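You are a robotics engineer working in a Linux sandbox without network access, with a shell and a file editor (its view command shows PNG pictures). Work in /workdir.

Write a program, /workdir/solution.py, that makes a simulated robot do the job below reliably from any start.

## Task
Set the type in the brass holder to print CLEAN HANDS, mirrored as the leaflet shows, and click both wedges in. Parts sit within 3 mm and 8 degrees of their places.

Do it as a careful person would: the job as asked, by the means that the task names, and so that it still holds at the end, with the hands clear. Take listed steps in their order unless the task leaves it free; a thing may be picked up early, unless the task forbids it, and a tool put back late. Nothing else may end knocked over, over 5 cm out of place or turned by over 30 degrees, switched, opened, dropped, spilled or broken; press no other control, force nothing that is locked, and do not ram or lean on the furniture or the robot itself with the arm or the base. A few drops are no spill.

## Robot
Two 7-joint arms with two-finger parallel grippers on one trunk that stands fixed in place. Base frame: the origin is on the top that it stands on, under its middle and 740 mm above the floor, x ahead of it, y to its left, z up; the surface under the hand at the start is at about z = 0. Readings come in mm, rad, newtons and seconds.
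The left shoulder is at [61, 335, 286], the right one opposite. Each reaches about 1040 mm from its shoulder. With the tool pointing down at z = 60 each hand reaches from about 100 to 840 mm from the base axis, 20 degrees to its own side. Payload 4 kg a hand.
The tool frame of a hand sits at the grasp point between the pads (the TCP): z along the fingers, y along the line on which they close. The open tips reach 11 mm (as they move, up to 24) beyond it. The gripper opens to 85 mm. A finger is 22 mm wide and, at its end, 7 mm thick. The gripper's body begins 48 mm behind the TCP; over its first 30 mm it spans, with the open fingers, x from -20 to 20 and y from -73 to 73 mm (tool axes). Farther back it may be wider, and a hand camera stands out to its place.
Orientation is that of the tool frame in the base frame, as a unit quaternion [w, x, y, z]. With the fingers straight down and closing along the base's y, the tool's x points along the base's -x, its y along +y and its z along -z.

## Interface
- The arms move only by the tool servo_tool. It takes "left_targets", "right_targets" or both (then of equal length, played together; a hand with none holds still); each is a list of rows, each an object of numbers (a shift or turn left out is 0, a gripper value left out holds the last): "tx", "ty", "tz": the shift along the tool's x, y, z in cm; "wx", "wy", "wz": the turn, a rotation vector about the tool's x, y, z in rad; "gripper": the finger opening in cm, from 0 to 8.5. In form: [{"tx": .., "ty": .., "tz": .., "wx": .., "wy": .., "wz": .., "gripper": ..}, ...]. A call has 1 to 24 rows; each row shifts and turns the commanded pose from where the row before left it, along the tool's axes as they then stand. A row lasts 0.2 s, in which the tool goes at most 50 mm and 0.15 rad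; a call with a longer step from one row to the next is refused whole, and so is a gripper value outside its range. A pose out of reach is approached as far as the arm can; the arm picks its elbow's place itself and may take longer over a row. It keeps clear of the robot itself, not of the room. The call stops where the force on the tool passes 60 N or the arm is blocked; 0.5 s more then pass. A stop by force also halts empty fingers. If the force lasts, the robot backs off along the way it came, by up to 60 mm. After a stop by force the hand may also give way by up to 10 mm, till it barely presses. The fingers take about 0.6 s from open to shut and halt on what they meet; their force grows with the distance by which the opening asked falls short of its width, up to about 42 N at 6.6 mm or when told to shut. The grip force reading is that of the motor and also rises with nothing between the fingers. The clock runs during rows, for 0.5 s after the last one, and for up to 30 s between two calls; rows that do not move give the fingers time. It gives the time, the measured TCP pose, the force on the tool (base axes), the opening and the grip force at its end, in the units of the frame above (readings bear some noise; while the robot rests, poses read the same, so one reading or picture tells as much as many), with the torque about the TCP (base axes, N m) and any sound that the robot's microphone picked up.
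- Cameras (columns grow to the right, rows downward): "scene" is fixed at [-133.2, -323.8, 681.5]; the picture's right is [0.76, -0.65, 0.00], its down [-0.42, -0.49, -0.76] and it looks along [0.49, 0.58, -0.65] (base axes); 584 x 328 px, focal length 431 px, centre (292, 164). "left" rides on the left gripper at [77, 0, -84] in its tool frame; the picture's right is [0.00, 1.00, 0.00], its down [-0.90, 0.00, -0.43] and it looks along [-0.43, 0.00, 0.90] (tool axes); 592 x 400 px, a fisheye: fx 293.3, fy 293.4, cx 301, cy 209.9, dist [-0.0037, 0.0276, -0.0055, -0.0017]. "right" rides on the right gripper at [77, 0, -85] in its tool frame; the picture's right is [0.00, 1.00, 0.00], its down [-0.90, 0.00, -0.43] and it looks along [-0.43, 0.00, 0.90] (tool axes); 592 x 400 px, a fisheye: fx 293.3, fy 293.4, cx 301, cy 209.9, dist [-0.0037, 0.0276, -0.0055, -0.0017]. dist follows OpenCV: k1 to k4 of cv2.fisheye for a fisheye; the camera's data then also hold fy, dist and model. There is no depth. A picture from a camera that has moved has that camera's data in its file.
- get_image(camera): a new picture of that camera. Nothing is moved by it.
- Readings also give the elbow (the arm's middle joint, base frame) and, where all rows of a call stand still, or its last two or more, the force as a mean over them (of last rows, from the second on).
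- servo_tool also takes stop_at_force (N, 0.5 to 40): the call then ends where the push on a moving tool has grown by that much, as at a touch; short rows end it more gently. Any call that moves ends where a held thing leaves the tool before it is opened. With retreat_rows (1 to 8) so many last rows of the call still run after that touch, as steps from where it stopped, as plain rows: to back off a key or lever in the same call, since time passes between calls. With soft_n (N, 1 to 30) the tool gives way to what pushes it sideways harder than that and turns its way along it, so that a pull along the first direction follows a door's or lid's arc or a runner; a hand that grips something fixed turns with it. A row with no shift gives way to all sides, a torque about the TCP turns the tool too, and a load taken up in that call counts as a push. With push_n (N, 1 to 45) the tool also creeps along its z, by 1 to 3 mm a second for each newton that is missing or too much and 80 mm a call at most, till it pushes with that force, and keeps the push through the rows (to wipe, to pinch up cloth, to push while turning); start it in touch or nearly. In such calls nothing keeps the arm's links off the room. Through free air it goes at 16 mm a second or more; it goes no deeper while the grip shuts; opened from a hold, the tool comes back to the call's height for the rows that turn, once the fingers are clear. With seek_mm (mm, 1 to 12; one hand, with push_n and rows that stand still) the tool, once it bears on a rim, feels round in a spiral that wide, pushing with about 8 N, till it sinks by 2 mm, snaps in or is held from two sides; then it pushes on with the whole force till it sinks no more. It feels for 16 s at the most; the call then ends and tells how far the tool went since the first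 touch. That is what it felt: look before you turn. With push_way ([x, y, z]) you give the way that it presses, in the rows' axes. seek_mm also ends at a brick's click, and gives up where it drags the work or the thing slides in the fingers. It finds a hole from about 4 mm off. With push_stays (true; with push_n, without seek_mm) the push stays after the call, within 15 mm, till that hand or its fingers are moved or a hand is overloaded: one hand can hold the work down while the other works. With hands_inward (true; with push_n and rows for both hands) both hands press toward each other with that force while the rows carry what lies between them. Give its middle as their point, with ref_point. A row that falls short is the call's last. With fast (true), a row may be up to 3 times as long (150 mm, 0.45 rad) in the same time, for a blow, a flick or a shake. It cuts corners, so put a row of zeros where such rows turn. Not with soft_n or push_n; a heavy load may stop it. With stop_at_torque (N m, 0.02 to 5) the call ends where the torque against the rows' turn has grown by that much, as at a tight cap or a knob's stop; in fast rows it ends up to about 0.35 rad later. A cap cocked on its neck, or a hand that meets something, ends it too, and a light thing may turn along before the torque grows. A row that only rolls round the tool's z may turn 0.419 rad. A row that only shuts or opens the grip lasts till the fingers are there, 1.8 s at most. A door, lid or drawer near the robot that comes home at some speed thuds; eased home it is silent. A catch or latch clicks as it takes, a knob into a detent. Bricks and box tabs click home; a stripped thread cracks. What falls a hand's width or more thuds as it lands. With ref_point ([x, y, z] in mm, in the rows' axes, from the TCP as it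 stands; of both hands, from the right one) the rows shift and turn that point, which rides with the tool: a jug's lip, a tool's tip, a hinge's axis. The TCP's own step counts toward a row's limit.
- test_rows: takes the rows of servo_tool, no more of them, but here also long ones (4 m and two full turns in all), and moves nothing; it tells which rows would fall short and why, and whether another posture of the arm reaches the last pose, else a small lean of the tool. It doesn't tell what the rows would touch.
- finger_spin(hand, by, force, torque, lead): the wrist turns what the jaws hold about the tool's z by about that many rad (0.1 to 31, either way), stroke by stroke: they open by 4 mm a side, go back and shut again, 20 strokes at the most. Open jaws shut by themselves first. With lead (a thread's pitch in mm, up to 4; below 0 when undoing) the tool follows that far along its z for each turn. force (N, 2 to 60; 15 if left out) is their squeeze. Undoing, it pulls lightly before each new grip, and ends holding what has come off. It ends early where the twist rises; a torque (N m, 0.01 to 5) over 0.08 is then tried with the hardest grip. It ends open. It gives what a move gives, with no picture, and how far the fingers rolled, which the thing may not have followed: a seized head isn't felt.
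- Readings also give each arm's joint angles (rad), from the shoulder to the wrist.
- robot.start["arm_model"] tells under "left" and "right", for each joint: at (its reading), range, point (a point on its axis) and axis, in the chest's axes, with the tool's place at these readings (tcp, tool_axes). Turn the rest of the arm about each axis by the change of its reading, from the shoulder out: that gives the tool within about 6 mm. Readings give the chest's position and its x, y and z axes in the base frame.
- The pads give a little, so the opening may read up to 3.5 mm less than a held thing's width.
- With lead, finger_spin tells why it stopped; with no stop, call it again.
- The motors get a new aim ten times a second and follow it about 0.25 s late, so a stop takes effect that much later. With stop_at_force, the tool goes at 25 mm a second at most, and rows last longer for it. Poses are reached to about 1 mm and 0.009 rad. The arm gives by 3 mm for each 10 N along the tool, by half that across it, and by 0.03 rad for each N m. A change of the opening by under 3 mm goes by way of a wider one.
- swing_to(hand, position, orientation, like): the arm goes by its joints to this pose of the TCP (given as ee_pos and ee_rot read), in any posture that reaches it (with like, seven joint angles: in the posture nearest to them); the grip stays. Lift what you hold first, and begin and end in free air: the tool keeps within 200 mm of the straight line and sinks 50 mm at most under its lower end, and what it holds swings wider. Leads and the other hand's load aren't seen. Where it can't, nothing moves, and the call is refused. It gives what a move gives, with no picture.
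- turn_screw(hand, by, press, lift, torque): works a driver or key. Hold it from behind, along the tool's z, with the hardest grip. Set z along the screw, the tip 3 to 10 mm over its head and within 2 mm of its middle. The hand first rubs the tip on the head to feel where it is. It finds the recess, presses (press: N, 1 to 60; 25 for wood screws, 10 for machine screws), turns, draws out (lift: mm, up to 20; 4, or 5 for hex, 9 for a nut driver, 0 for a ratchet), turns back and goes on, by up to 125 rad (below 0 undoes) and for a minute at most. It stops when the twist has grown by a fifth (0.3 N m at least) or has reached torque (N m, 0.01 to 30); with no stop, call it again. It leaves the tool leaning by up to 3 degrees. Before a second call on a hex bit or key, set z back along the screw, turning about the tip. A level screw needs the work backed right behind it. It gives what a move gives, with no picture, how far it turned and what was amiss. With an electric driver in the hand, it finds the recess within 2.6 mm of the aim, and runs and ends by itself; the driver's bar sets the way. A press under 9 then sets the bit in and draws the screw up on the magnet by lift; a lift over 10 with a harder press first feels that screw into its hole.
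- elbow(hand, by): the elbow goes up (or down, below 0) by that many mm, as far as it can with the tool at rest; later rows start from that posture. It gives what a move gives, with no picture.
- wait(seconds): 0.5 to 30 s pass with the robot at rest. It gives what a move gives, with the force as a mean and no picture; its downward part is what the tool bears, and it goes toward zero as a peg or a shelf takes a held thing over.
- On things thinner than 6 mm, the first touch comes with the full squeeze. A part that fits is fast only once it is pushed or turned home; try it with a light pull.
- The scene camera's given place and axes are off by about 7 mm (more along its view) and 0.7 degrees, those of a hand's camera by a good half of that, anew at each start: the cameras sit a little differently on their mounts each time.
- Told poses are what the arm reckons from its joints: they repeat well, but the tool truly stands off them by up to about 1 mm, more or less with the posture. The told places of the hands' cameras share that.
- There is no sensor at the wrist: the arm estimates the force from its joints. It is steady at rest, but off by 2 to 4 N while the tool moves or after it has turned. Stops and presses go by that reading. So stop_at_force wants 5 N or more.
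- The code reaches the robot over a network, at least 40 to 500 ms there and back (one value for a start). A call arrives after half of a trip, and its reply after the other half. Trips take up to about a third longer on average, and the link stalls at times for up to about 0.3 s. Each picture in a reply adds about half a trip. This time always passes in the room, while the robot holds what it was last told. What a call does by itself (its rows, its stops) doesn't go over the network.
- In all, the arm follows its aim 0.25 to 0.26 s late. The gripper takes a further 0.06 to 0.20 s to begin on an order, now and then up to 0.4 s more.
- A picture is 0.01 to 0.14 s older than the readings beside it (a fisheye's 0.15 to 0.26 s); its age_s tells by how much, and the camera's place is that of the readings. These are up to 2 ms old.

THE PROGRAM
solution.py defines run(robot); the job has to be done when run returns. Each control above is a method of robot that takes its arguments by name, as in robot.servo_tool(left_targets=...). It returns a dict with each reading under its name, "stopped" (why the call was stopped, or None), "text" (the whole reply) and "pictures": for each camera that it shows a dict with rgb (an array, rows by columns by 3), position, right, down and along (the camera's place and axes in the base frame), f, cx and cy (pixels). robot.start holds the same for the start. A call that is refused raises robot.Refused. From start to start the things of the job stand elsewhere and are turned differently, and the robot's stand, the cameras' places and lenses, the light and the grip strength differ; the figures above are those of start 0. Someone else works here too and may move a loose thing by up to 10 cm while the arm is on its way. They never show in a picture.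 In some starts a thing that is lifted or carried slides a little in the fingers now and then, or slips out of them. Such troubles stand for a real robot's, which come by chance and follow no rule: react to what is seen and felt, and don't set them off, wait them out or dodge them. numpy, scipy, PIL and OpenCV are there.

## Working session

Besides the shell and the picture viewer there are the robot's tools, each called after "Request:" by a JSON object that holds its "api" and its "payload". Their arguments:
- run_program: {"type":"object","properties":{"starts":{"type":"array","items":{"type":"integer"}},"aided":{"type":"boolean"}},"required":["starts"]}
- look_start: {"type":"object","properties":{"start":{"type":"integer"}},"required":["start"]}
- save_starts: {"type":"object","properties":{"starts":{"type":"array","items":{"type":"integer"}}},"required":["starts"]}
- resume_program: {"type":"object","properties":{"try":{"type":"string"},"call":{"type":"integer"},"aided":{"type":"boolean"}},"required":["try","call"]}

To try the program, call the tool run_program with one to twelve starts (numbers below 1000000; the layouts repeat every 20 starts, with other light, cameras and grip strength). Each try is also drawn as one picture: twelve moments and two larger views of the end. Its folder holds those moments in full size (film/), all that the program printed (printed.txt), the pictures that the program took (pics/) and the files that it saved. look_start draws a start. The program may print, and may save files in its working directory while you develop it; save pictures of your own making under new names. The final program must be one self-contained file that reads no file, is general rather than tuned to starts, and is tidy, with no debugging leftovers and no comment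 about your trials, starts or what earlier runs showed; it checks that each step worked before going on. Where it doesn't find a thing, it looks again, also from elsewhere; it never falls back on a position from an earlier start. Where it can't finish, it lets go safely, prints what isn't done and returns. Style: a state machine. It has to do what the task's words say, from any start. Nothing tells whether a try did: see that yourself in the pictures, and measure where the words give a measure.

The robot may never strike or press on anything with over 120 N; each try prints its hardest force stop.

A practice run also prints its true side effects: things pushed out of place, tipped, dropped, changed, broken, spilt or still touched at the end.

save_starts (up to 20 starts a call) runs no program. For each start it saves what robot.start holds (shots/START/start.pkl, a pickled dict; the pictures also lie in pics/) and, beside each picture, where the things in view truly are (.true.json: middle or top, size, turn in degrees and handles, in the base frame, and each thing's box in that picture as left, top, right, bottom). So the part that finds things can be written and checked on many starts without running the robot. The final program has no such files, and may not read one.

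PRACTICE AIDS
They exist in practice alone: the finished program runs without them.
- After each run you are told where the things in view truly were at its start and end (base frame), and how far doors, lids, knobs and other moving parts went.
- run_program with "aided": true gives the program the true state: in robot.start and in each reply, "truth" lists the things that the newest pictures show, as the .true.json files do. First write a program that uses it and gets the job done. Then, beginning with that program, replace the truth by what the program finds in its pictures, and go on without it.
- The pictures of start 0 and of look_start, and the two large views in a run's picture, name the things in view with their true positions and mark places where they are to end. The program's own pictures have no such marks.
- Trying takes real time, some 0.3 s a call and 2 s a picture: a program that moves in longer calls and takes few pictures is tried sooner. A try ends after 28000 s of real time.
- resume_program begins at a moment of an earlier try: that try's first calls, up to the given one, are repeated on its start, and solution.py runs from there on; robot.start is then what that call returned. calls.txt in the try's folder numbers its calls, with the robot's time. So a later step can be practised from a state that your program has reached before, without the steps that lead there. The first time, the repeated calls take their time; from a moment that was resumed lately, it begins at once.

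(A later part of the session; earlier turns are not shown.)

```bash
cd /workdir && cat src/g_job.py
```

```text
# ---------------------------------------------------------------- the job

MOST_SETBACKS = 60
MOST_TRIES = 40         # choices of a part without one more part in its seat
SWEEPS = ((0, (410, 240), 175), (75, (340, 200), 135), (-30, (430, 270), 135), (40, (380, 220), 190))


@dataclass
class Seat:
    name: str
    pose: np.ndarray    # in the holder's frame, with the row pushed up to the plain end

    @property
    def kind(self):
        return "wedge" if self.name == "wedge" else "block"


def seats():
    pitch = 2 * HALF["block"][0]
    for names, y in zip(ROWS, SLOT_Y):
        for i, name in enumerate(names[:-1]):
            yield Seat(name, shift(-SLOT_HALF[0] + (i + 0.5) * pitch, y, HALF["block"][2] - SLOT_DEPTH))
        yield Seat("wedge", shift(pitch * len(names[:-1]) / 2, y, HALF["wedge"][2] - SLOT_DEPTH))


class Job:
    """A state machine: each state is a method that gives the next state."""

    def __init__(self, robot):
        self.robot = robot
        self.arms = [Arm(robot, "left"), Arm(robot, "right")]
        self.arm = self.arms[0]     # the one at work; the other waits at home
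        self.scene = Scene()
        self.planner = Planner(self.scene, self.arms)
        self.seats = list(seats())
        self.sweeps = itertools.cycle(SWEEPS)
        self.part = None            # the part being fetched
        self.plan = None
        self.doubt = None           # a place to look at again after a setback
        self.surveyed = False
        self.inspected = True       # whether the type was looked over since it was last touched
        self.faults = []
        self.setbacks = self.tries = self.searches = self.insertions = self.furthest = 0
        self.first = self.begin

    def run(self):
        state = self.first
        while state:
            try:
                state = state()
            except (Setback, self.robot.Refused) as setback:
                print("Setback:", setback)
                self.setbacks += 1
                state = self.recover if self.setbacks < MOST_SETBACKS else self.finish

    # ------------------------------------------------------------ helpers

    @property
    def seat(self):
        return self.seats[len(self.scene.seated)]

    @property
    def slot(self):
        return self.scene.holder @ self.seat.pose

    def use(self, arm):
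        if arm is not self.arm:
            self.travel(self.arm.home)
            self.arm = arm

    def travel(self, goal, opening=None):
        """Goes to a pose in free air, leg by leg, so that the elbow can't swing far out."""
        arm = self.arm
        poses = self.planner.route(arm, arm.aim, goal, arm.load)
        for first in range(0, len(poses), 10):
            leg = poses[first:first + 10]
            if arm.sign * (arm.elbow[1] - arm.shoulder[1]) > 80 or not arm.can_follow(leg):
                arm.raise_elbow()
                if not arm.can_follow(leg):
                    self.planner.barred.append((arm, goal))
                    raise Setback("a pose is out of reach")
            arm.move(*leg, opening=opening, rest=int(leg[-1] is goal))

    def look_from(self, tool, opening=OPEN):
        self.travel(tool, opening if self.arm.load is None else None)
        return self.arm.look()

    def look_round(self, place, height, count):
        """Views of a place from several sides, by the arm at work unless the other gets round it better."""
        arms = [self.arm] + [arm for arm in self.arms if arm is not self.arm and self.arm.load is None]
        arm, tools = max(((arm, self.planner.viewpoints(arm, place, height, count)) for arm in arms),
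                         key=lambda choice: min(len(choice[1]), 2))
        self.use(arm)
        return [self.look_from(tool, WIDE if height > 70 else OPEN) for tool in tools]

    def look_again(self, place, height=120, count=2):
        """Brings the scene up to date round a place."""
        views = self.look_round(place, height, count)
        self.scene.forget_missing(views, height + 130)
        self.scene.scan(views, height + 170)

    def sweep_bench(self):
        """Views of the whole bench as (arm, view); each sweep takes them from other places."""
        offset, xs, height = next(self.sweeps)
        taken = []
        for arm, ys in zip(self.arms, ((400, 250, 100), (-50, -200, -350))):
            self.use(arm)
            for i, y in enumerate(ys):
                for x in xs[::1 - 2 * (i % 2)]:
                    tool = tool_pose((x, min(y + offset, 420), height), -90)
                    if self.planner.reaches(arm, tool):
                        taken.append((arm, self.look_from(tool, WIDE)))
        return taken

    def calibrate_camera(self):
        scene, arm = self.scene, self.arm
        middle = np.append(scene.holder[:2, 3], 80)
        views = []
        for yaw, aside in ((-90, (0, 30)), (-180, (25, -25)), (-180, (25, 25)), (-270, (0, -30))):
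            tools = [tool_pose(middle + (*aside, 0), yaw, lean) @ shift(-77)
                     for lean in ((0, 0), (0, 10), (10 * arm.sign, 10), (15 * arm.sign, 20))]
            views += [self.look_from(tool, WIDE) for tool in [t for t in tools if self.planner.reaches(arm, t)][:1]]
        if len(views) < 2:
            raise Setback("the holder is out of reach")
        correction, holder, match = calibrate(views, scene.holder)
        if match < 0.5:
            raise Setback("the holder is not where it was seen")
        arm.correction, scene.holder = correction, holder
        for view in views:
            view.correct(correction)
        scene.orient_holder(views)

    def sits(self, part, seat):
        """Whether a measured part stands in that seat, the right way round."""
        off = inverse(self.scene.holder @ seat.pose) @ part.pose
        yaw = wrap(heading(off[:3, 0]))
        if seat.name in SAME_UPSIDE_DOWN:
            yaw = wrap(2 * yaw) / 2
        return (part.name == seat.name and part.standing and abs(yaw) < 7
                and (np.abs(place_of(off) - (1, 0, 0)) < (3.5, 2.5, 2.5)).all())

    def shows(self, view, seat):
        """Whether the view shows the right part in that seat."""
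        part = Part(seat.kind, self.scene.holder @ seat.pose)
        if not best_views([view], part.place + (0, 0, 10)):
            return False
        if seat.kind == "wedge":
            top = carry(part.pose, grid(span(3, 1), span(6, 1), [HALF["wedge"][2]]))
            return sample(view.colours["blue"], view.project(top)).mean() > 0.7
        return self.scene.remeasure(part, view) and self.sits(part, seat)

    def count_seated(self):
        self.scene.seated.append(Part(self.seat.kind, self.seat.pose, self.seat.name))
        self.inspected, self.doubt = False, None
        if len(self.scene.seated) > self.furthest:
            self.furthest = len(self.scene.seated)
            self.tries = self.searches = 0
            self.planner.barred.clear()

    def let_go(self, opening):
        arm = self.arm
        self.doubt, arm.load = place_of(arm.tool @ arm.load), None
        arm.grip(opening)
        arm.move(hover(arm.aim), stride=10)

    # ------------------------------------------------------------ states: finding things

    def begin(self):
        for arm in self.arms:
            arm.unfold()
        return self.survey

    def survey(self):
        """Finds the mat, the holder and the parts, and how each camera sits on its hand."""
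        taken = self.sweep_bench()
        views = [view for _, view in taken]
        if not (self.scene.find_mat(views) and self.scene.find_holder(views)):
            raise Setback("the holder is not to be seen")
        for arm in self.arms[::-1]:
            self.use(arm)
            self.calibrate_camera()
        for arm, view in taken:
            view.correct(arm.correction)
        self.scene.find_mat(views)
        self.scene.scan(views)
        self.surveyed = True
        return self.choose

    def choose(self):
        """Picks the part to fetch next: first any that lies astray on the holder, then the next of the row."""
        scene = self.scene
        done = len(scene.seated) == len(self.seats)
        if not self.inspected and (done or self.seat.kind == "wedge"):
            return self.inspect
        self.tries += 1
        if done or self.tries > MOST_TRIES:
            return self.finish
        if self.tries % 12 == 0:
            self.planner.barred.clear()
        loose = [part for part in scene.loose if self.planner.tries_at(part) < 5]
        astray = [part for part in loose if scene.off_holder(part.place)[0] < 3]
        for part in astray:
            if part.kind == "block" and self.sits(part, self.seat):
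                scene.loose.remove(part)
                self.count_seated()
                return self.choose
        named = [part for part in loose if part.name == self.seat.name]
        unread = [part for part in loose if part.name is None and self.seat.kind == "block"]
        if astray:
            self.part = max(astray, key=lambda part: (inverse(scene.holder) @ part.pose)[:3, 3] @ (1, 0, 10))
        elif named or unread:
            self.part = min(named or unread, key=lambda part: (
                self.planner.tries_at(part), not part.standing, norm(part.place - place_of(self.arm.aim))))
        else:
            return self.search
        self.plan = self.part in named and self.planner.to_slot(self.part, self.slot, self.arms)
        return self.approach if self.plan else self.examine

    def search(self):
        """Looks for a missing part: among doubtful readings, at faint traces, and all over the bench."""
        scene = self.scene
        wanted = [seat.name for seat in self.seats[len(scene.seated):]]
        names = [part.name for part in scene.loose]
        for part in scene.loose:
            if part.name in GLYPHS and not part.closely_seen and names.count(part.name) > max(
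                    wanted.count(part.name), all(part.name not in row for row in ROWS)):
                part.name = None
        if self.seat.kind == "block" and names != [part.name for part in scene.loose]:
            return self.choose
        self.searches += 1
        hints = [hint for hint in scene.hints if all(norm(hint[1] - place_of(pose)) > 15 for _, pose, _ in scene.boxes())]
        if hints and self.searches % 4:
            place = max(hints, key=lambda hint: hint[0])[1]
            self.look_again(place, 60)
            scene.hints = [hint for hint in hints if norm(hint[1] - place) > 40]
        else:
            self.searches += -self.searches % 4
            if self.searches > 4 * len(SWEEPS):
                return self.finish
            views = [view for _, view in self.sweep_bench()]
            scene.forget_missing(views, 300)
            scene.scan(views)
        return self.choose

    def approach(self):
        """Looks at a standing part from over its grip, and aims the grip by that picture."""
        scene, part, plan = self.scene, self.part, self.plan
        self.use(plan.arm)
        view = self.look_from(hover(plan.tool_at(plan.part.pose), spare=6))
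        if not scene.remeasure(part, view):
            scene.loose.remove(part)
            self.look_again(part.place)
            return self.choose
        scene.forget_missing([view], 170)
        scene.scan([view], 200)
        self.plan = part.name == self.seat.name and self.planner.to_slot(part, self.slot, [self.arm])
        return self.grasp if self.plan else self.choose

    def examine(self):
        """Looks from several sides at a part that can't go straight into the holder."""
        scene, part = self.scene, self.part
        plan = self.planner.to_mat(part, self.arms)
        self.use(plan.arm if plan else self.arm)
        views = self.look_round(part.place, 55, 3)
        scene.loose.remove(part)
        scene.forget_missing(views, 190)
        scene.scan(views, 220)
        found = [other for other in scene.loose if norm(other.place - part.place) < 20]
        if not found:
            self.look_again(part.place)
            return self.choose
        self.part = part = min(found, key=lambda other: norm(other.place - part.place))
        part.closely_seen = True
        astray = scene.off_holder(part.place)[0] < 3
        if part.name == self.seat.name:
            if self.planner.to_slot(part, self.slot, self.arms) or (part.kind == "block" and self.sits(part, self.seat)):
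                return self.choose
        elif part.name and not astray:
            return self.choose
        self.plan = self.planner.to_mat(part, [self.arm]) or self.planner.to_mat(part, self.arms)
        if not self.plan:
            self.planner.barred.append((None, part.pose))
            raise Setback("there is no room to grip a part")
        self.use(self.plan.arm)
        return self.grasp

    def relocate(self):
        """Finds the holder again after it was moved."""
        scene = self.scene
        last = scene.holder
        views = self.look_round(place_of(last), 190, 3)
        if not (scene.track_holder(views, 16) or scene.find_holder(views) and scene.track_holder(views, 16)):
            scene.holder = last
            raise Setback("the holder is not to be seen")
        scene.orient_holder(views)
        scene.forget_missing(views, 300)
        self.inspected = False
        return self.choose if self.arm.load is None else self.bring

    # ------------------------------------------------------------ states: moving parts

    def grasp(self):
        arm, plan = self.arm, self.plan
        tool = plan.tool_at(plan.part.pose)
        over = hover(tool)
        if norm(rotation_vector(inverse(arm.aim) @ over)) > 10 or norm((over - arm.aim)[:2, 3]) > 10:
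            self.travel(over, plan.opening)
        self.scene.loose.remove(self.part)
        self.doubt, self.insertions = self.part.place, 0
        arm.move(raised(tool, 16), opening=plan.opening, stride=12)
        stopped = arm.follow([tool], stride=4, stop_at_force=10)
        if not stopped:
            arm.grip(0)
        if stopped or not plan.width - 3.5 < arm.opening < plan.width + 1.5:
            self.planner.barred.append((arm, tool))
            arm.grip(plan.opening)
            raise Setback("the fingers did not get the part")
        arm.load = plan.grip = moved_to(plan.grip, place_of(inverse(arm.tool) @ plan.part.pose) * (1, 0, 1))
        arm.move(hover(arm.aim, arm.load), stride=5, stop_at_force=15)
        self.doubt = None
        return self.bring if plan.goal is None else self.set_down

    def put_aside(self):
        """Finds a spot on the mat for a held part that can't go where it was meant to."""
        arm, plan = self.arm, self.plan
        plan.part.pose = arm.aim @ plan.grip
        rest = min(RESTS, key=lambda rest: plan.tool_at(rest)[2, 2])
        aside = self.planner.with_goal(plan, rest, self.planner.free_spots(plan.part))
        if not aside:
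            self.planner.barred.clear()
            raise Setback("there is no room to set a part down")
        self.plan = aside
        return self.set_down

    def set_down(self):
        arm, plan = self.arm, self.plan
        tool = plan.tool_at(plan.goal)
        self.travel(hover(tool, arm.load))
        arm.move(raised(tool, 10), stride=5, stop_at_force=10)
        arm.follow([raised(tool, -1)], stride=1.5, stop_at_force=8)
        self.let_go(plan.opening)
        self.scene.loose.append(Part(plan.part.kind, plan.goal, plan.part.name, closely_seen=True))
        self.doubt = None
        return self.choose

    def bring(self):
        """Carries the part over its seat, and measures both the holder and the part in the fingers."""
        arm, scene, plan = self.arm, self.scene, self.plan
        view = self.look_from(hover(plan.tool_at(self.slot), arm.load))
        self.insertions += 1
        if not scene.track_holder([view]):
            return self.relocate if self.insertions < 3 else self.put_aside
        grip, match = measure_held(view, plan.part)
        if match < (0.8 if plan.part.kind == "block" else 0.55):
            raise Setback("the part does not show in the fingers")
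        arm.load = plan.grip = grip
        tips = carry(inverse(grip), grid((-11, 11), [0], [tip_reach(plan.width)]))
        half = HALF[plan.part.kind]
        toward_row = (tips[:, 0] * np.sign(tips[:, 0].mean())).min()
        if toward_row < -half[0] - 1.5 or tips[:, 2].min() < SLOT_DEPTH - half[2] + 0.5 or grip[2, 2] > -0.96:
            return self.put_aside
        return self.insert

    def insert(self):
        """Lowers the part into the slot, a block clear of its neighbour, and then slides that up to it."""
        arm, plan = self.arm, self.plan
        lead = 4.0 if self.seat.kind == "block" else 0.0

        def tool(along, up):
            return plan.tool_at(self.slot @ shift(along, 0, up))

        arm.sounds, self.inspected = "", False
        arm.move(tool(lead, 29), stride=6)
        arm.move(tool(lead, SLOT_DEPTH + 3), stride=4, stop_at_force=10)
        stopped = arm.follow([tool(lead, 2)], stride=1.5, stop_at_force=14)
        height = (arm.aim - tool(lead, 0))[2, 3] if stopped else 1.0
        if height > 5.5 or arm.lost_load:
            raise Setback(stopped)
        if self.seat.kind == "wedge":
            return self.lock
        arm.move(tool(-1.0, height), stride=1.5)
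        self.let_go(26)
        return self.verify

    def lock(self):
        """Presses the wedge down, harder step by step, till its click is heard."""
        arm, plan = self.arm, self.plan
        for depth in (2, 4.5, 8):
            arm.move(raised(plan.tool_at(self.slot), -depth), stride=1)
            if any(word in arm.sounds for word in ("snap", "click")):
                self.count_seated()
                self.let_go(26)
                self.doubt = None
                return self.choose
        raise Setback("the wedge did not click")

    def verify(self):
        """Looks whether the block stands in its seat."""
        view = self.look_from(raised(self.arm.aim @ shift(-25), 8))
        self.scene.track_holder([view])
        if not self.shows(view, self.seat):
            raise Setback("the block does not show in its seat")
        self.count_seated()
        return self.choose

    def inspect(self):
        """Looks over all that is seated; blocks that are out of place and not locked in count as loose again."""
        scene = self.scene
        views = self.look_round(place_of(scene.holder), 80, 2)
        if not scene.track_holder(views):
            return self.relocate
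        self.faults = []
        for i, seat in enumerate(self.seats[:len(scene.seated)]):
            if any(self.shows(view, seat) for view in views):
                continue
            views += self.look_round(place_of(scene.holder @ seat.pose), 55, 2)
            if any(self.shows(view, seat) for view in views[-2:]):
                continue
            if any(part.kind == "wedge" for part in scene.seated[i:]):
                self.faults.append(seat)
            else:
                del scene.seated[i:]
                break
        scene.scan(views, 220)
        self.inspected = True
        return self.choose

    # ------------------------------------------------------------ states: setbacks and the end

    def recover(self):
        """Backs off upward, finds out whether the part is still held, and looks where something went wrong."""
        arm = self.arm
        arm.read(self.robot.wait(seconds=1))
        if arm.lost_load:
            self.doubt, arm.load = place_of(arm.tool @ arm.load), None
            self.inspected &= self.scene.off_holder(self.doubt)[0] > 30
        arm.aim = arm.tool
        arm.move(hover(arm.aim, arm.load), stride=5, stop_at_force=25)
        if not self.surveyed:
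            return self.survey
        if arm.load is not None:
            self.insertions += 1
            return self.bring if self.plan.goal is None and self.insertions < 5 else self.put_aside
        if self.doubt is not None:
            self.look_again(self.doubt, 90, 3)
            self.doubt = None
        return self.choose

    def finish(self):
        """Sets down what is still held, takes the hand away and tells how the job stands."""
        try:
            if self.arm.load is not None:
                self.put_aside()()
            self.travel(self.arm.home)
        except (Setback, self.robot.Refused) as setback:
            print("The hand did not get home:", setback)
        undone = self.faults + self.seats[len(self.scene.seated):]
        for seat in undone:
            print(f"Not done: {seat.name} in row {1 + SLOT_Y.index(seat.pose[1, 3])}")
        if not undone:
            print("The type is set and both wedges have clicked in.")


def run(robot):
    Job(robot).run()
```

```bash
cd /workdir && cat src/f_plan.py src/d_scene.py
```

```text
# ---------------------------------------------------------------- keeping clear, and choosing grips

CRUISE = 47.0           # nothing on the bench is as high as this
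GRIP_DEPTH = {"block": 11.0, "wedge": 7.5}


@functools.cache
def hand_points(opening):
    clouds = []
    for low, high in hand_boxes(opening):
        counts = np.ceil((high - low) / (5 if high[2] > -10 else 15)).astype(int) + 1
        points = grid(*map(np.linspace, low, high, counts))
        clouds.append(points[((points == low) | (points == high)).any(1)])
    return np.vstack(clouds)


HAND_CORNERS = np.vstack([grid(*zip(low, high)) for low, high in hand_boxes(OPEN - 13)])


def lowest_point(tool):
    return carry(tool, HAND_CORNERS)[:, 2].min()


def hover(tool, load=None, spare=0.0):
    """The pose straight over this one in which the hand and its load clear all on the bench."""
    lowest = lowest_point(tool)
    if load is not None:
        lowest = min(lowest, carry(tool @ load, corners_of(HALF["block"]))[:, 2].min())
    return raised(tool, max(0.0, CRUISE + spare - lowest))


def holds_for(kind, pose, rest):
    """Ways (grip, opening) to hold a part now at this pose so that it can be set down in that rest, best first."""
    holds = []
    for axis, sign, pitch in itertools.product(np.argsort(np.abs(pose[2, :3]))[:2], (1, -1), span(50, 10)):
        across = sign * pose[:3, axis]
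        ahead = np.cross(across, (0, 0, -1)) / norm(across[:2])
        frame = pose.copy()
        frame[:3, :3] = np.array([ahead, across, np.cross(ahead, across)]).T
        frame = inverse(pose) @ frame @ turn(y=pitch)
        last_across, last_along = (rest @ frame)[2, 1:3]
        if abs(last_across) > 0.1 or last_along > -0.62:
            continue
        width = 2 * HALF[kind][axis]
        for depth, aside, spare in itertools.product((1, -2, -5), (0, 5, -5), (13, 8)):
            tool = frame @ shift(aside, 0, depth - tip_reach(width))
            if lowest_point(rest @ tool) > 2.2 - resting_height(kind, rest):
                cost = abs(pitch) / 10 - 4 * last_along + abs(aside) - depth / 2 - spare
                cost += 60 * abs(across[2]) + 15 * (axis == 2)
                holds.append((cost, inverse(tool), width + spare))
    return [hold[1:] for hold in sorted(holds, key=lambda hold: hold[0])]


@dataclass
class Plan:
    arm: Arm
    part: Part
    grip: np.ndarray            # the part's pose in the tool frame
    goal: np.ndarray = None     # where it is set down on the mat; None if it goes into the holder
    opening: float = OPEN

    def tool_at(self, part_pose):
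        return part_pose @ inverse(self.grip)

    @property
    def width(self):
        return 2 * HALF[self.part.kind][np.abs(self.grip[1, :3]).argmax()]


class Planner:
    def __init__(self, scene, arms):
        self.scene, self.arms = scene, arms
        self.barred = []    # (arm, tool pose) that did not work out

    def leaflet_gap(self, points):
        return (self.scene.leaflet_foot + LEAFLET_LEAN * points[:, 2] - points[:, 0]).min()

    def post_gap(self, points):
        """The distance from the robot's middle post and from the arms' pillars."""
        radius = norm(points[:, :2] - MAST[0], axis=1)
        gaps = [np.maximum(radius - MAST[1], points[:, 2] - MAST[2]), radius - 55]
        gaps += [norm(points[:, :2] - arm.shoulder[:2], axis=1) - 55 for arm in self.arms]
        return np.min(gaps)

    def clearance(self, tool, opening, beside=None):
        """The least gap between the hand and all else but the one part."""
        points = carry(tool, hand_points(opening))
        sides = self.scene.mat_half[0] + 160 - np.abs(points[:, 1] - self.scene.mat[1, 3]).max()
        gap = min(self.leaflet_gap(points) - 3, self.post_gap(points) - 3, sides, 12.0)
        low = points[points[:, 2] < CRUISE]
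        if len(low):
            floor = np.where(self.scene.on_mat(low) > -4, MAT_TOP, 0.0)
            holder = box_distance(carry(inverse(self.scene.holder), low) + (0, 0, HOLDER_HALF[2]), HOLDER_HALF)
            gap = min(gap, 2 * (low[:, 2] - floor).min(), 2 * holder.min())
            for part, pose, half in self.scene.boxes():
                if part is not beside and norm(place_of(pose) - place_of(tool)) < 220:
                    gap = min(gap, box_distance(carry(inverse(pose), low), half).min())
        return gap

    def shuts_freely(self, plan, tool, part):
        """Whether the fingers meet nothing but that part as they shut."""
        return self.clearance(tool, plan.width - 3, part) > 0

    def tries_at(self, part):
        return sum(norm(place_of(pose)[:2] - part.place[:2]) < 20 for _, pose in self.barred)

    def reaches(self, arm, tool):
        barred = any(arm is other and norm(place_of(tool)[:2] - place_of(pose)[:2]) < 12
                     and norm(rotation_vector(inverse(pose) @ tool)) < 12 for other, pose in self.barred)
        return not barred and arm.reaches(tool) and arm.reaches(hover(tool, spare=25))

    def route(self, arm, start, goal, load=None):
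        """Poses that lead from start to a goal in free air, over and round all in the way."""
        poses = [hover(start, load)]
        for pose in arm.sweep(poses[0], goal)[:-1]:
            pose = hover(pose, load)
            if self.scene.mat is not None:
                pose[0, 3] -= max(0, 8 - self.leaflet_gap(carry(pose, hand_points(OPEN))))
            for _ in range(20):
                if self.post_gap(carry(pose, hand_points(OPEN))) < 6:
                    pose[0, 3] += 5
            poses.append(pose)
        return poses[int(poses[0][2, 3] - start[2, 3] < 2):] + [goal]

    def effort(self, arm, start, goal):
        return norm(place_of(goal) - place_of(start)) / 6 + abs(arm.posture(goal)[1] - arm.posture(start)[1]) / 2

    def to_slot(self, part, slot, arms):
        """The best plan that takes a standing part straight into its place, or None."""
        if not (part.standing and part.name):
            return None
        half = HALF[part.kind]
        # The pads stand back from the side that will meet the neighbour in the row.
        reach = shift(12.4 - half[0], 0, half[2] - GRIP_DEPTH[part.kind] + tip_reach(18))
        plans = []
        flips = (0, 180) if part.name in SAME_UPSIDE_DOWN else (0,)
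        for arm, flip, yaw, opening in itertools.product(arms, flips, (0, 180), (OPEN, 26.0)):
            turned = Part(part.kind, part.pose @ turn(z=flip), part.name)
            plan = Plan(arm, turned, inverse(reach @ turn(z=yaw) @ DOWN), opening=opening)
            pick, put = plan.tool_at(turned.pose), plan.tool_at(slot)
            if self.reaches(arm, pick) and self.reaches(arm, put) and self.post_gap(carry(put, hand_points(OPEN))) > 0:
                gap = self.clearance(pick, opening, part)
                cost = self.effort(arm, arm.aim, pick) + self.effort(arm, pick, put) - 25 * min(gap, 7) - 8 * opening
                if gap > 2.5 and self.shuts_freely(plan, pick, part):
                    plans.append((cost, len(plans), plan))
        return min(plans)[-1] if plans else None

    def free_spots(self, part):
        """Roomy places on the mat from which a part is easily taken to the holder, the nearest first."""
        scene = self.scene
        spots = carry(scene.mat, grid(span(scene.mat_half[0], 20), span(scene.mat_half[1], 20), [0]))
        gaps = [scene.on_mat(spots) + 10, scene.off_holder(spots), scene.leaflet_foot - spots[:, 0] - 20,
                norm(spots[:, :2] - MAST[0], axis=1) - 180]
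        gaps += [norm(spots[:, :2] - other.place[:2], axis=1) - 8 for other in scene.loose if other is not part]
        room = np.min(gaps, 0)
        handy = np.zeros(len(spots), bool)
        for arm in self.arms:
            distance = norm(np.vstack([spots, place_of(scene.holder)])[:, :2] - arm.shoulder[:2], axis=1)
            easy = (distance > 290) & (distance < 660)
            handy |= easy[:-1] & easy[-1]
        cost = norm(spots - part.place, axis=1) - 4 * np.minimum(room, 60)
        chosen = []
        for i in np.argsort(cost):
            if handy[i] and room[i] > 36 and all(norm(spots[i] - other) > 35 for other in chosen):
                chosen.append(spots[i])
        return chosen[:24]

    def takes(self, part, pose, holds, arms):
        """Plans for those of the holds in which an arm can take the part at that pose."""
        for grip, opening in holds:
            tool = pose @ inverse(grip)
            able = sorted((arm for arm in arms if arm.reaches(tool)), key=lambda arm: self.effort(arm, arm.aim, tool))
            if able and self.clearance(tool, opening, part) > 3.5:
                plans = [Plan(arm, part, grip, opening=opening) for arm in able if self.reaches(arm, tool)]
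                yield from (plan for plan in plans if self.shuts_freely(plan, tool, part))

    def with_goal(self, plan, rest, spots):
        """Completes a plan with a spot and yaw at which the part can be set down, and taken up again."""
        arm, part = plan.arm, plan.part
        start = plan.tool_at(part.pose)
        lying = abs(rest[2, 2]) < 0.5
        uprights = holds_for(part.kind, rest, RESTS[0])[:6] if lying else []
        for spot in spots:
            goals = raised(poses_round(spot, 0, 1, np.arange(0, 360, 20)) @ rest, resting_height(part.kind, rest))
            goals = [goal for goal in goals if arm.reaches(plan.tool_at(goal))]
            for goal in sorted(goals, key=lambda goal: self.effort(arm, start, plan.tool_at(goal))):
                tool = plan.tool_at(goal)
                if lying and not any(self.takes(part, goal, uprights, [arm])):
                    continue
                if self.clearance(tool, plan.opening, part) > 4 and self.reaches(arm, tool):
                    return replace(plan, goal=goal)
        return None

    def to_mat(self, part, arms):
        """A plan that sets the part down on a free spot, as near to upright as one move can get it."""
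        spots = self.free_spots(part)
        for rest in sorted(RESTS, key=lambda rest: -round(rest[2, 2])):
            for plan in itertools.islice(self.takes(part, part.pose, holds_for(part.kind, part.pose, rest), arms), 6):
                plan = self.with_goal(plan, rest, spots)
                if plan:
                    return plan
        return None

    def viewpoints(self, arm, place, height, count):
        """Up to count poses, from well apart, in which the arm's camera sees the place."""
        usable = []
        for yaw in np.arange(0, 360, 30):
            for back, lean in itertools.product((10, 45) if height < 70 else (55, 10), ((0, 0), (0, 15), (0, -15), (15, 0), (-15, 0))):
                tool = hover(tool_pose(np.append(place[:2], 20), yaw, lean) @ shift(-back, 0, -height))
                if self.reaches(arm, tool) and self.clearance(tool, WIDE if height > 70 else OPEN) > 6:
                    usable.append((arm.posture(tool)[1], tool))
                    break
        now = arm.posture(arm.aim)[1]
        chosen = []
        for roll, tool in sorted(usable, key=lambda entry: abs(entry[0] - now)):
            if all(abs(wrap(roll - other)) > 80 for other, _ in chosen):
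                chosen.append((roll, tool))
        chosen = sorted(chosen[:count], key=lambda entry: entry[0])
        if chosen and abs(chosen[-1][0] - now) < abs(chosen[0][0] - now):
            chosen.reverse()
        return [tool for _, tool in chosen]


# ---------------------------------------------------------------- what is where

# Standing, on two of its sides, upside down, and on the other two sides.
RESTS = (np.eye(4), turn(x=90), turn(y=90), turn(x=180), turn(x=-90), turn(y=-90))
LEVEL = np.array([1, 1, 0, 0, 0, 3.0])                      # spreads of a search that keeps a part level
LEAFLET_LEAN = 0.5      # the leaflet leans back from just behind the mat by so much for each mm of height
MAST = (np.zeros(2), 90.0, 120.0)                           # the robot's middle post: axis, radius, height


@dataclass(eq=False)
class Part:
    kind: str
    pose: np.ndarray
    name: str = None        # the glyph or "wedge"; None for a block whose face is not read yet
    match: float = 0.0
    closely_seen: bool = False

    @property
    def place(self):
        return place_of(self.pose)

    @property
    def standing(self):
        return self.pose[2, 2] > 0.985


def resting_height(kind, rest):
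    return np.abs(rest[2, :3]) @ HALF[kind]


def read_block(view, poses):
    """The standing block, among and near these poses, whose face reads best."""
    scores = view.glyph_match(poses)
    found = []
    for column in np.argsort(-scores.max(0))[:3]:
        score = part_score([view], "block", GLYPHS[column])
        pose, _ = refine(score, poses[scores[:, column].argmax()], 0.7 * LEVEL, rounds=7, count=56)
        found.append(Part("block", pose, GLYPHS[column], float(view.glyph_match(pose[None])[0, column])))
    return max(found, key=lambda part: part.match)


def measure_held(view, part):
    """The held part's pose in the tool frame, where it may have slid, and how well it shows."""
    score = part_score([view], part.kind, part.name, masked=False)
    x, z, pitch = grid(span(6, 1.5), span(6, 1.5) + 3, span(30, 5)).T
    slid = view.tool @ shift(x, 0, z) @ moved_to(np.eye(4), place_of(view.load)) @ turn(y=pitch) @ moved_to(view.load, 0)
    slid = slid[(score(slid) - 4e-4 * (x ** 2 + z ** 2) - 4e-5 * pitch ** 2).argmax()]
    (pose, match), (other, other_match) = (
        refine(score, start, [1.2, 0.5, 1.0, 0.5, 3, 1], view.tool, stiffness=4e-3)
        for start in (view.tool @ view.load, slid))
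    if other_match > match + 0.04:
        pose, match = other, other_match
    return inverse(view.tool) @ pose, match


class Scene:
    def __init__(self):
        self.mat, self.mat_half = None, None
        self.holder = None
        self.loose = []
        self.seated = []    # parts in the holder; their poses are in its frame
        self.hints = []     # (match, place) where a picture may show a part

    def find_mat(self, views):
        self.mat, self.mat_half = top_view(views, lambda view: (view.pink < 0.17) & (view.blue < 0.3), MAT_TOP)
        return self.mat_half[1] > 100

    def find_holder(self, views):
        """Finds the holder anywhere, roughly, by its brass."""
        pose, half = top_view(views, lambda view: (np.abs(view.pink - 0.26) < 0.1) & (view.blue < -0.1), HOLDER_TOP)
        found = np.abs(half - HOLDER_HALF[:2]).max() < 20
        if found:
            self.holder = pose
        return found

    def orient_holder(self, views):
        """Turns the holder's frame so that its x runs toward the dots."""
        def dots(pose):
            around = [carry(pose, grid(DOT_X + span(2, 1), y + span(2, 1), [0])) for y in SLOT_Y]
            return sum(sample(view.blue, view.project(points)).mean() for view in views for points in around)

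        self.holder = max((self.holder, self.holder @ turn(z=180)), key=dots)

    def track_holder(self, views, reach=6):
        """Measures the holder afresh near its last place; False if it isn't there."""
        pose, match = fit_holder(views, self.holder, reach)
        if match > 0.48:
            self.holder = pose
        return match > 0.48

    def on_mat(self, place):
        """How far a place lies inside the mat's edge."""
        return -box_distance(carry(inverse(self.mat), np.atleast_2d(place))[:, :2], self.mat_half)

    def off_holder(self, place):
        return box_distance(carry(inverse(self.holder), np.atleast_2d(place))[:, :2], HOLDER_HALF[:2])

    @property
    def leaflet_foot(self):
        return self.mat[0, 3] + self.mat_half[1] + 8

    def floors(self, place):
        """The heights at which something near this place may rest."""
        inside, apart = self.on_mat(place)[0], self.off_holder(place)[0]
        on_type = any(norm((self.holder @ part.pose)[:2, 3] - place[:2]) < 25 for part in self.seated)
        return [height for height, possible in (
            (MAT_TOP, inside > -14 and apart > -10), (0.0, inside < 14 and apart > -10),
            (SLOT_FLOOR, apart < 0), (HOLDER_TOP, apart < 10), (SLOT_FLOOR + 24, on_type)) if possible]

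    def within_bench(self, place):
        return (self.on_mat(place)[0] > -130 and 60 < place[0] < self.leaflet_foot + 5
                and norm(place[:2] - MAST[0]) > MAST[1] - 15)

    def boxes(self):
        """Every known part as (part, pose, half sizes)."""
        return ([(part, part.pose, HALF[part.kind]) for part in self.loose]
                + [(part, self.holder @ part.pose, HALF[part.kind]) for part in self.seated])

    def explains(self, view, colour, pixel):
        boxes = [(pose, half + 2.5) for _, pose, half in self.boxes()]
        if colour == "blue":
            boxes += [(self.holder @ shift(DOT_X, y), np.array([6.0, 6.0, 1.0])) for y in SLOT_Y]
        if colour == "wood":
            boxes.append((self.holder @ shift(z=-HOLDER_HALF[2]), HOLDER_HALF + 5))
        return any(view.covers(pose, half, pixel) for pose, half in boxes)

    def scan(self, views, farthest=400.0):
        """Adds the parts that the views show and that are not known yet."""
        seeds = []
        for view in views:
            for colour, pixel, area in view.patches():
                place = view.point_at(pixel, 22.0)
                distance = norm(place - place_of(view.eye))
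                least = {"pink": 8, "blue": 60, "wood": 120}[colour]
                size = area * (distance / view.focal[0]) ** 2
                if least < size < 1200 and distance < farthest and self.within_bench(place):
                    seeds.append((colour == "wood", -area, len(seeds), colour, view, pixel, place))
        tried = []
        for *_, colour, view, pixel, place in sorted(seeds):
            if self.explains(view, colour, pixel) or sum(norm(place - other) < 10 for other in tried) > 1:
                continue
            tried.append(place)
            part = self.identify(views, view, colour, pixel)
            if part is None or any(norm(part.place - place_of(pose)) < 11 for _, pose, _ in self.boxes()):
                continue
            if part.match > (0.52 if colour == "wood" else 0.45):
                self.loose.append(part)
            elif part.match > 0.33:
                self.hints.append((part.match, part.place))

    def forget_missing(self, views, farthest):
        """Strikes out the loose parts that the views should show and do not."""
        for part in list(self.loose):
            near = best_views(views, part.place)
            if near and norm(part.place - place_of(near[0].eye)) < farthest:
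                poses = shift(*grid(span(3, 1), span(3, 1), [0]).T) @ part.pose
                if max(likeness([view], part.kind, poses).max() for view in near) < 0.45:
                    self.loose.remove(part)

    def remeasure(self, part, view):
        """Measures a standing part afresh in a close view; False if it doesn't stand there."""
        poses = poses_round(part.place, 4.5, 1.5, heading(part.pose[:3, 0]) + np.arange(0, 360, 7.5))
        if part.kind == "block":
            found = read_block(view, poses)
        else:
            pose = poses[likeness([view], "wedge", poses, 2.0).argmax()]
            pose, match = refine(part_score([view], "wedge", None), pose, 0.7 * LEVEL)
            found = Part("wedge", pose, "wedge", match)
        if found.match < (0.8 if part.kind == "block" else 0.68) or likeness([view], part.kind, found.pose[None])[0] < 0.5:
            return False
        part.pose, part.name, part.match, part.closely_seen = found.pose, found.name, found.match, True
        return True

    def identify(self, views, view, colour, pixel):
        """The part that best explains a coloured patch, or None."""
        kind = "wedge" if colour == "blue" else "block"
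        place = view.point_at(pixel, 22.0)
        views = best_views(views, place)
        if not views:
            return None
        floors = self.floors(place)
        upright, fit = None, 0.0
        if colour == "pink":
            readings = []
            for floor in floors:
                faces = poses_round(view.point_at(pixel, floor + 12 + PAD_TOP), 4.5, 1.5, np.arange(0, 360, 10))
                part = read_block(view, raised(faces, -PAD_TOP))
                part.pose, _ = refine(part_score(views, kind, part.name), part.pose, 0.5 * LEVEL, rounds=6, count=56)
                readings.append((part, likeness(views, kind, part.pose[None])[0]))
            upright, fit = max(readings, key=lambda reading: reading[0].match + reading[1])
            if upright.match > 0.85 and fit > 0.68 and len(views) > 1:
                return upright
        fits = []
        for rest, floor in itertools.product(RESTS[kind == "block":4], floors):
            height = resting_height(kind, rest)
            anchor = np.array([0, 0, PAD_TOP - 1 if colour == "pink" else 0.0])
            anchor_height = floor + height + rest[2, :3] @ anchor
            middle = view.point_at(pixel, anchor_height + (height / 2 if abs(rest[2, 2]) < 0.5 else 0))
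            poses = poses_round(np.append(middle[:2], anchor_height), 6, 2, np.arange(0, 360, 12)) @ rest @ shift(*-anchor)
            pose = poses[likeness(views, kind, poses, 2.0).argmax()]
            fits.append(refine(part_score(views, kind, None), pose, 1.2 * LEVEL, rounds=8, count=70))
        pose, match = max(fits, key=lambda entry: entry[1])
        if upright and upright.match > 0.75 and fit > match - 0.05:
            return upright
        if len(views) > 1 and (len(floors) > 1 or match < 0.6):     # it may lean on something
            leaning = [refine(part_score(views, kind, None), start, [2, 2, 2.5, 14, 14, 8], rounds=16, count=140)
                       for start, _ in sorted(fits, key=lambda entry: -entry[1])[:3]]
            other, other_match = max(leaning, key=lambda entry: entry[1])
            if other_match > max(match + 0.08, 0.6):
                pose, match = other, other_match
        return Part(kind, pose, "wedge" if kind == "wedge" else None, match)
```

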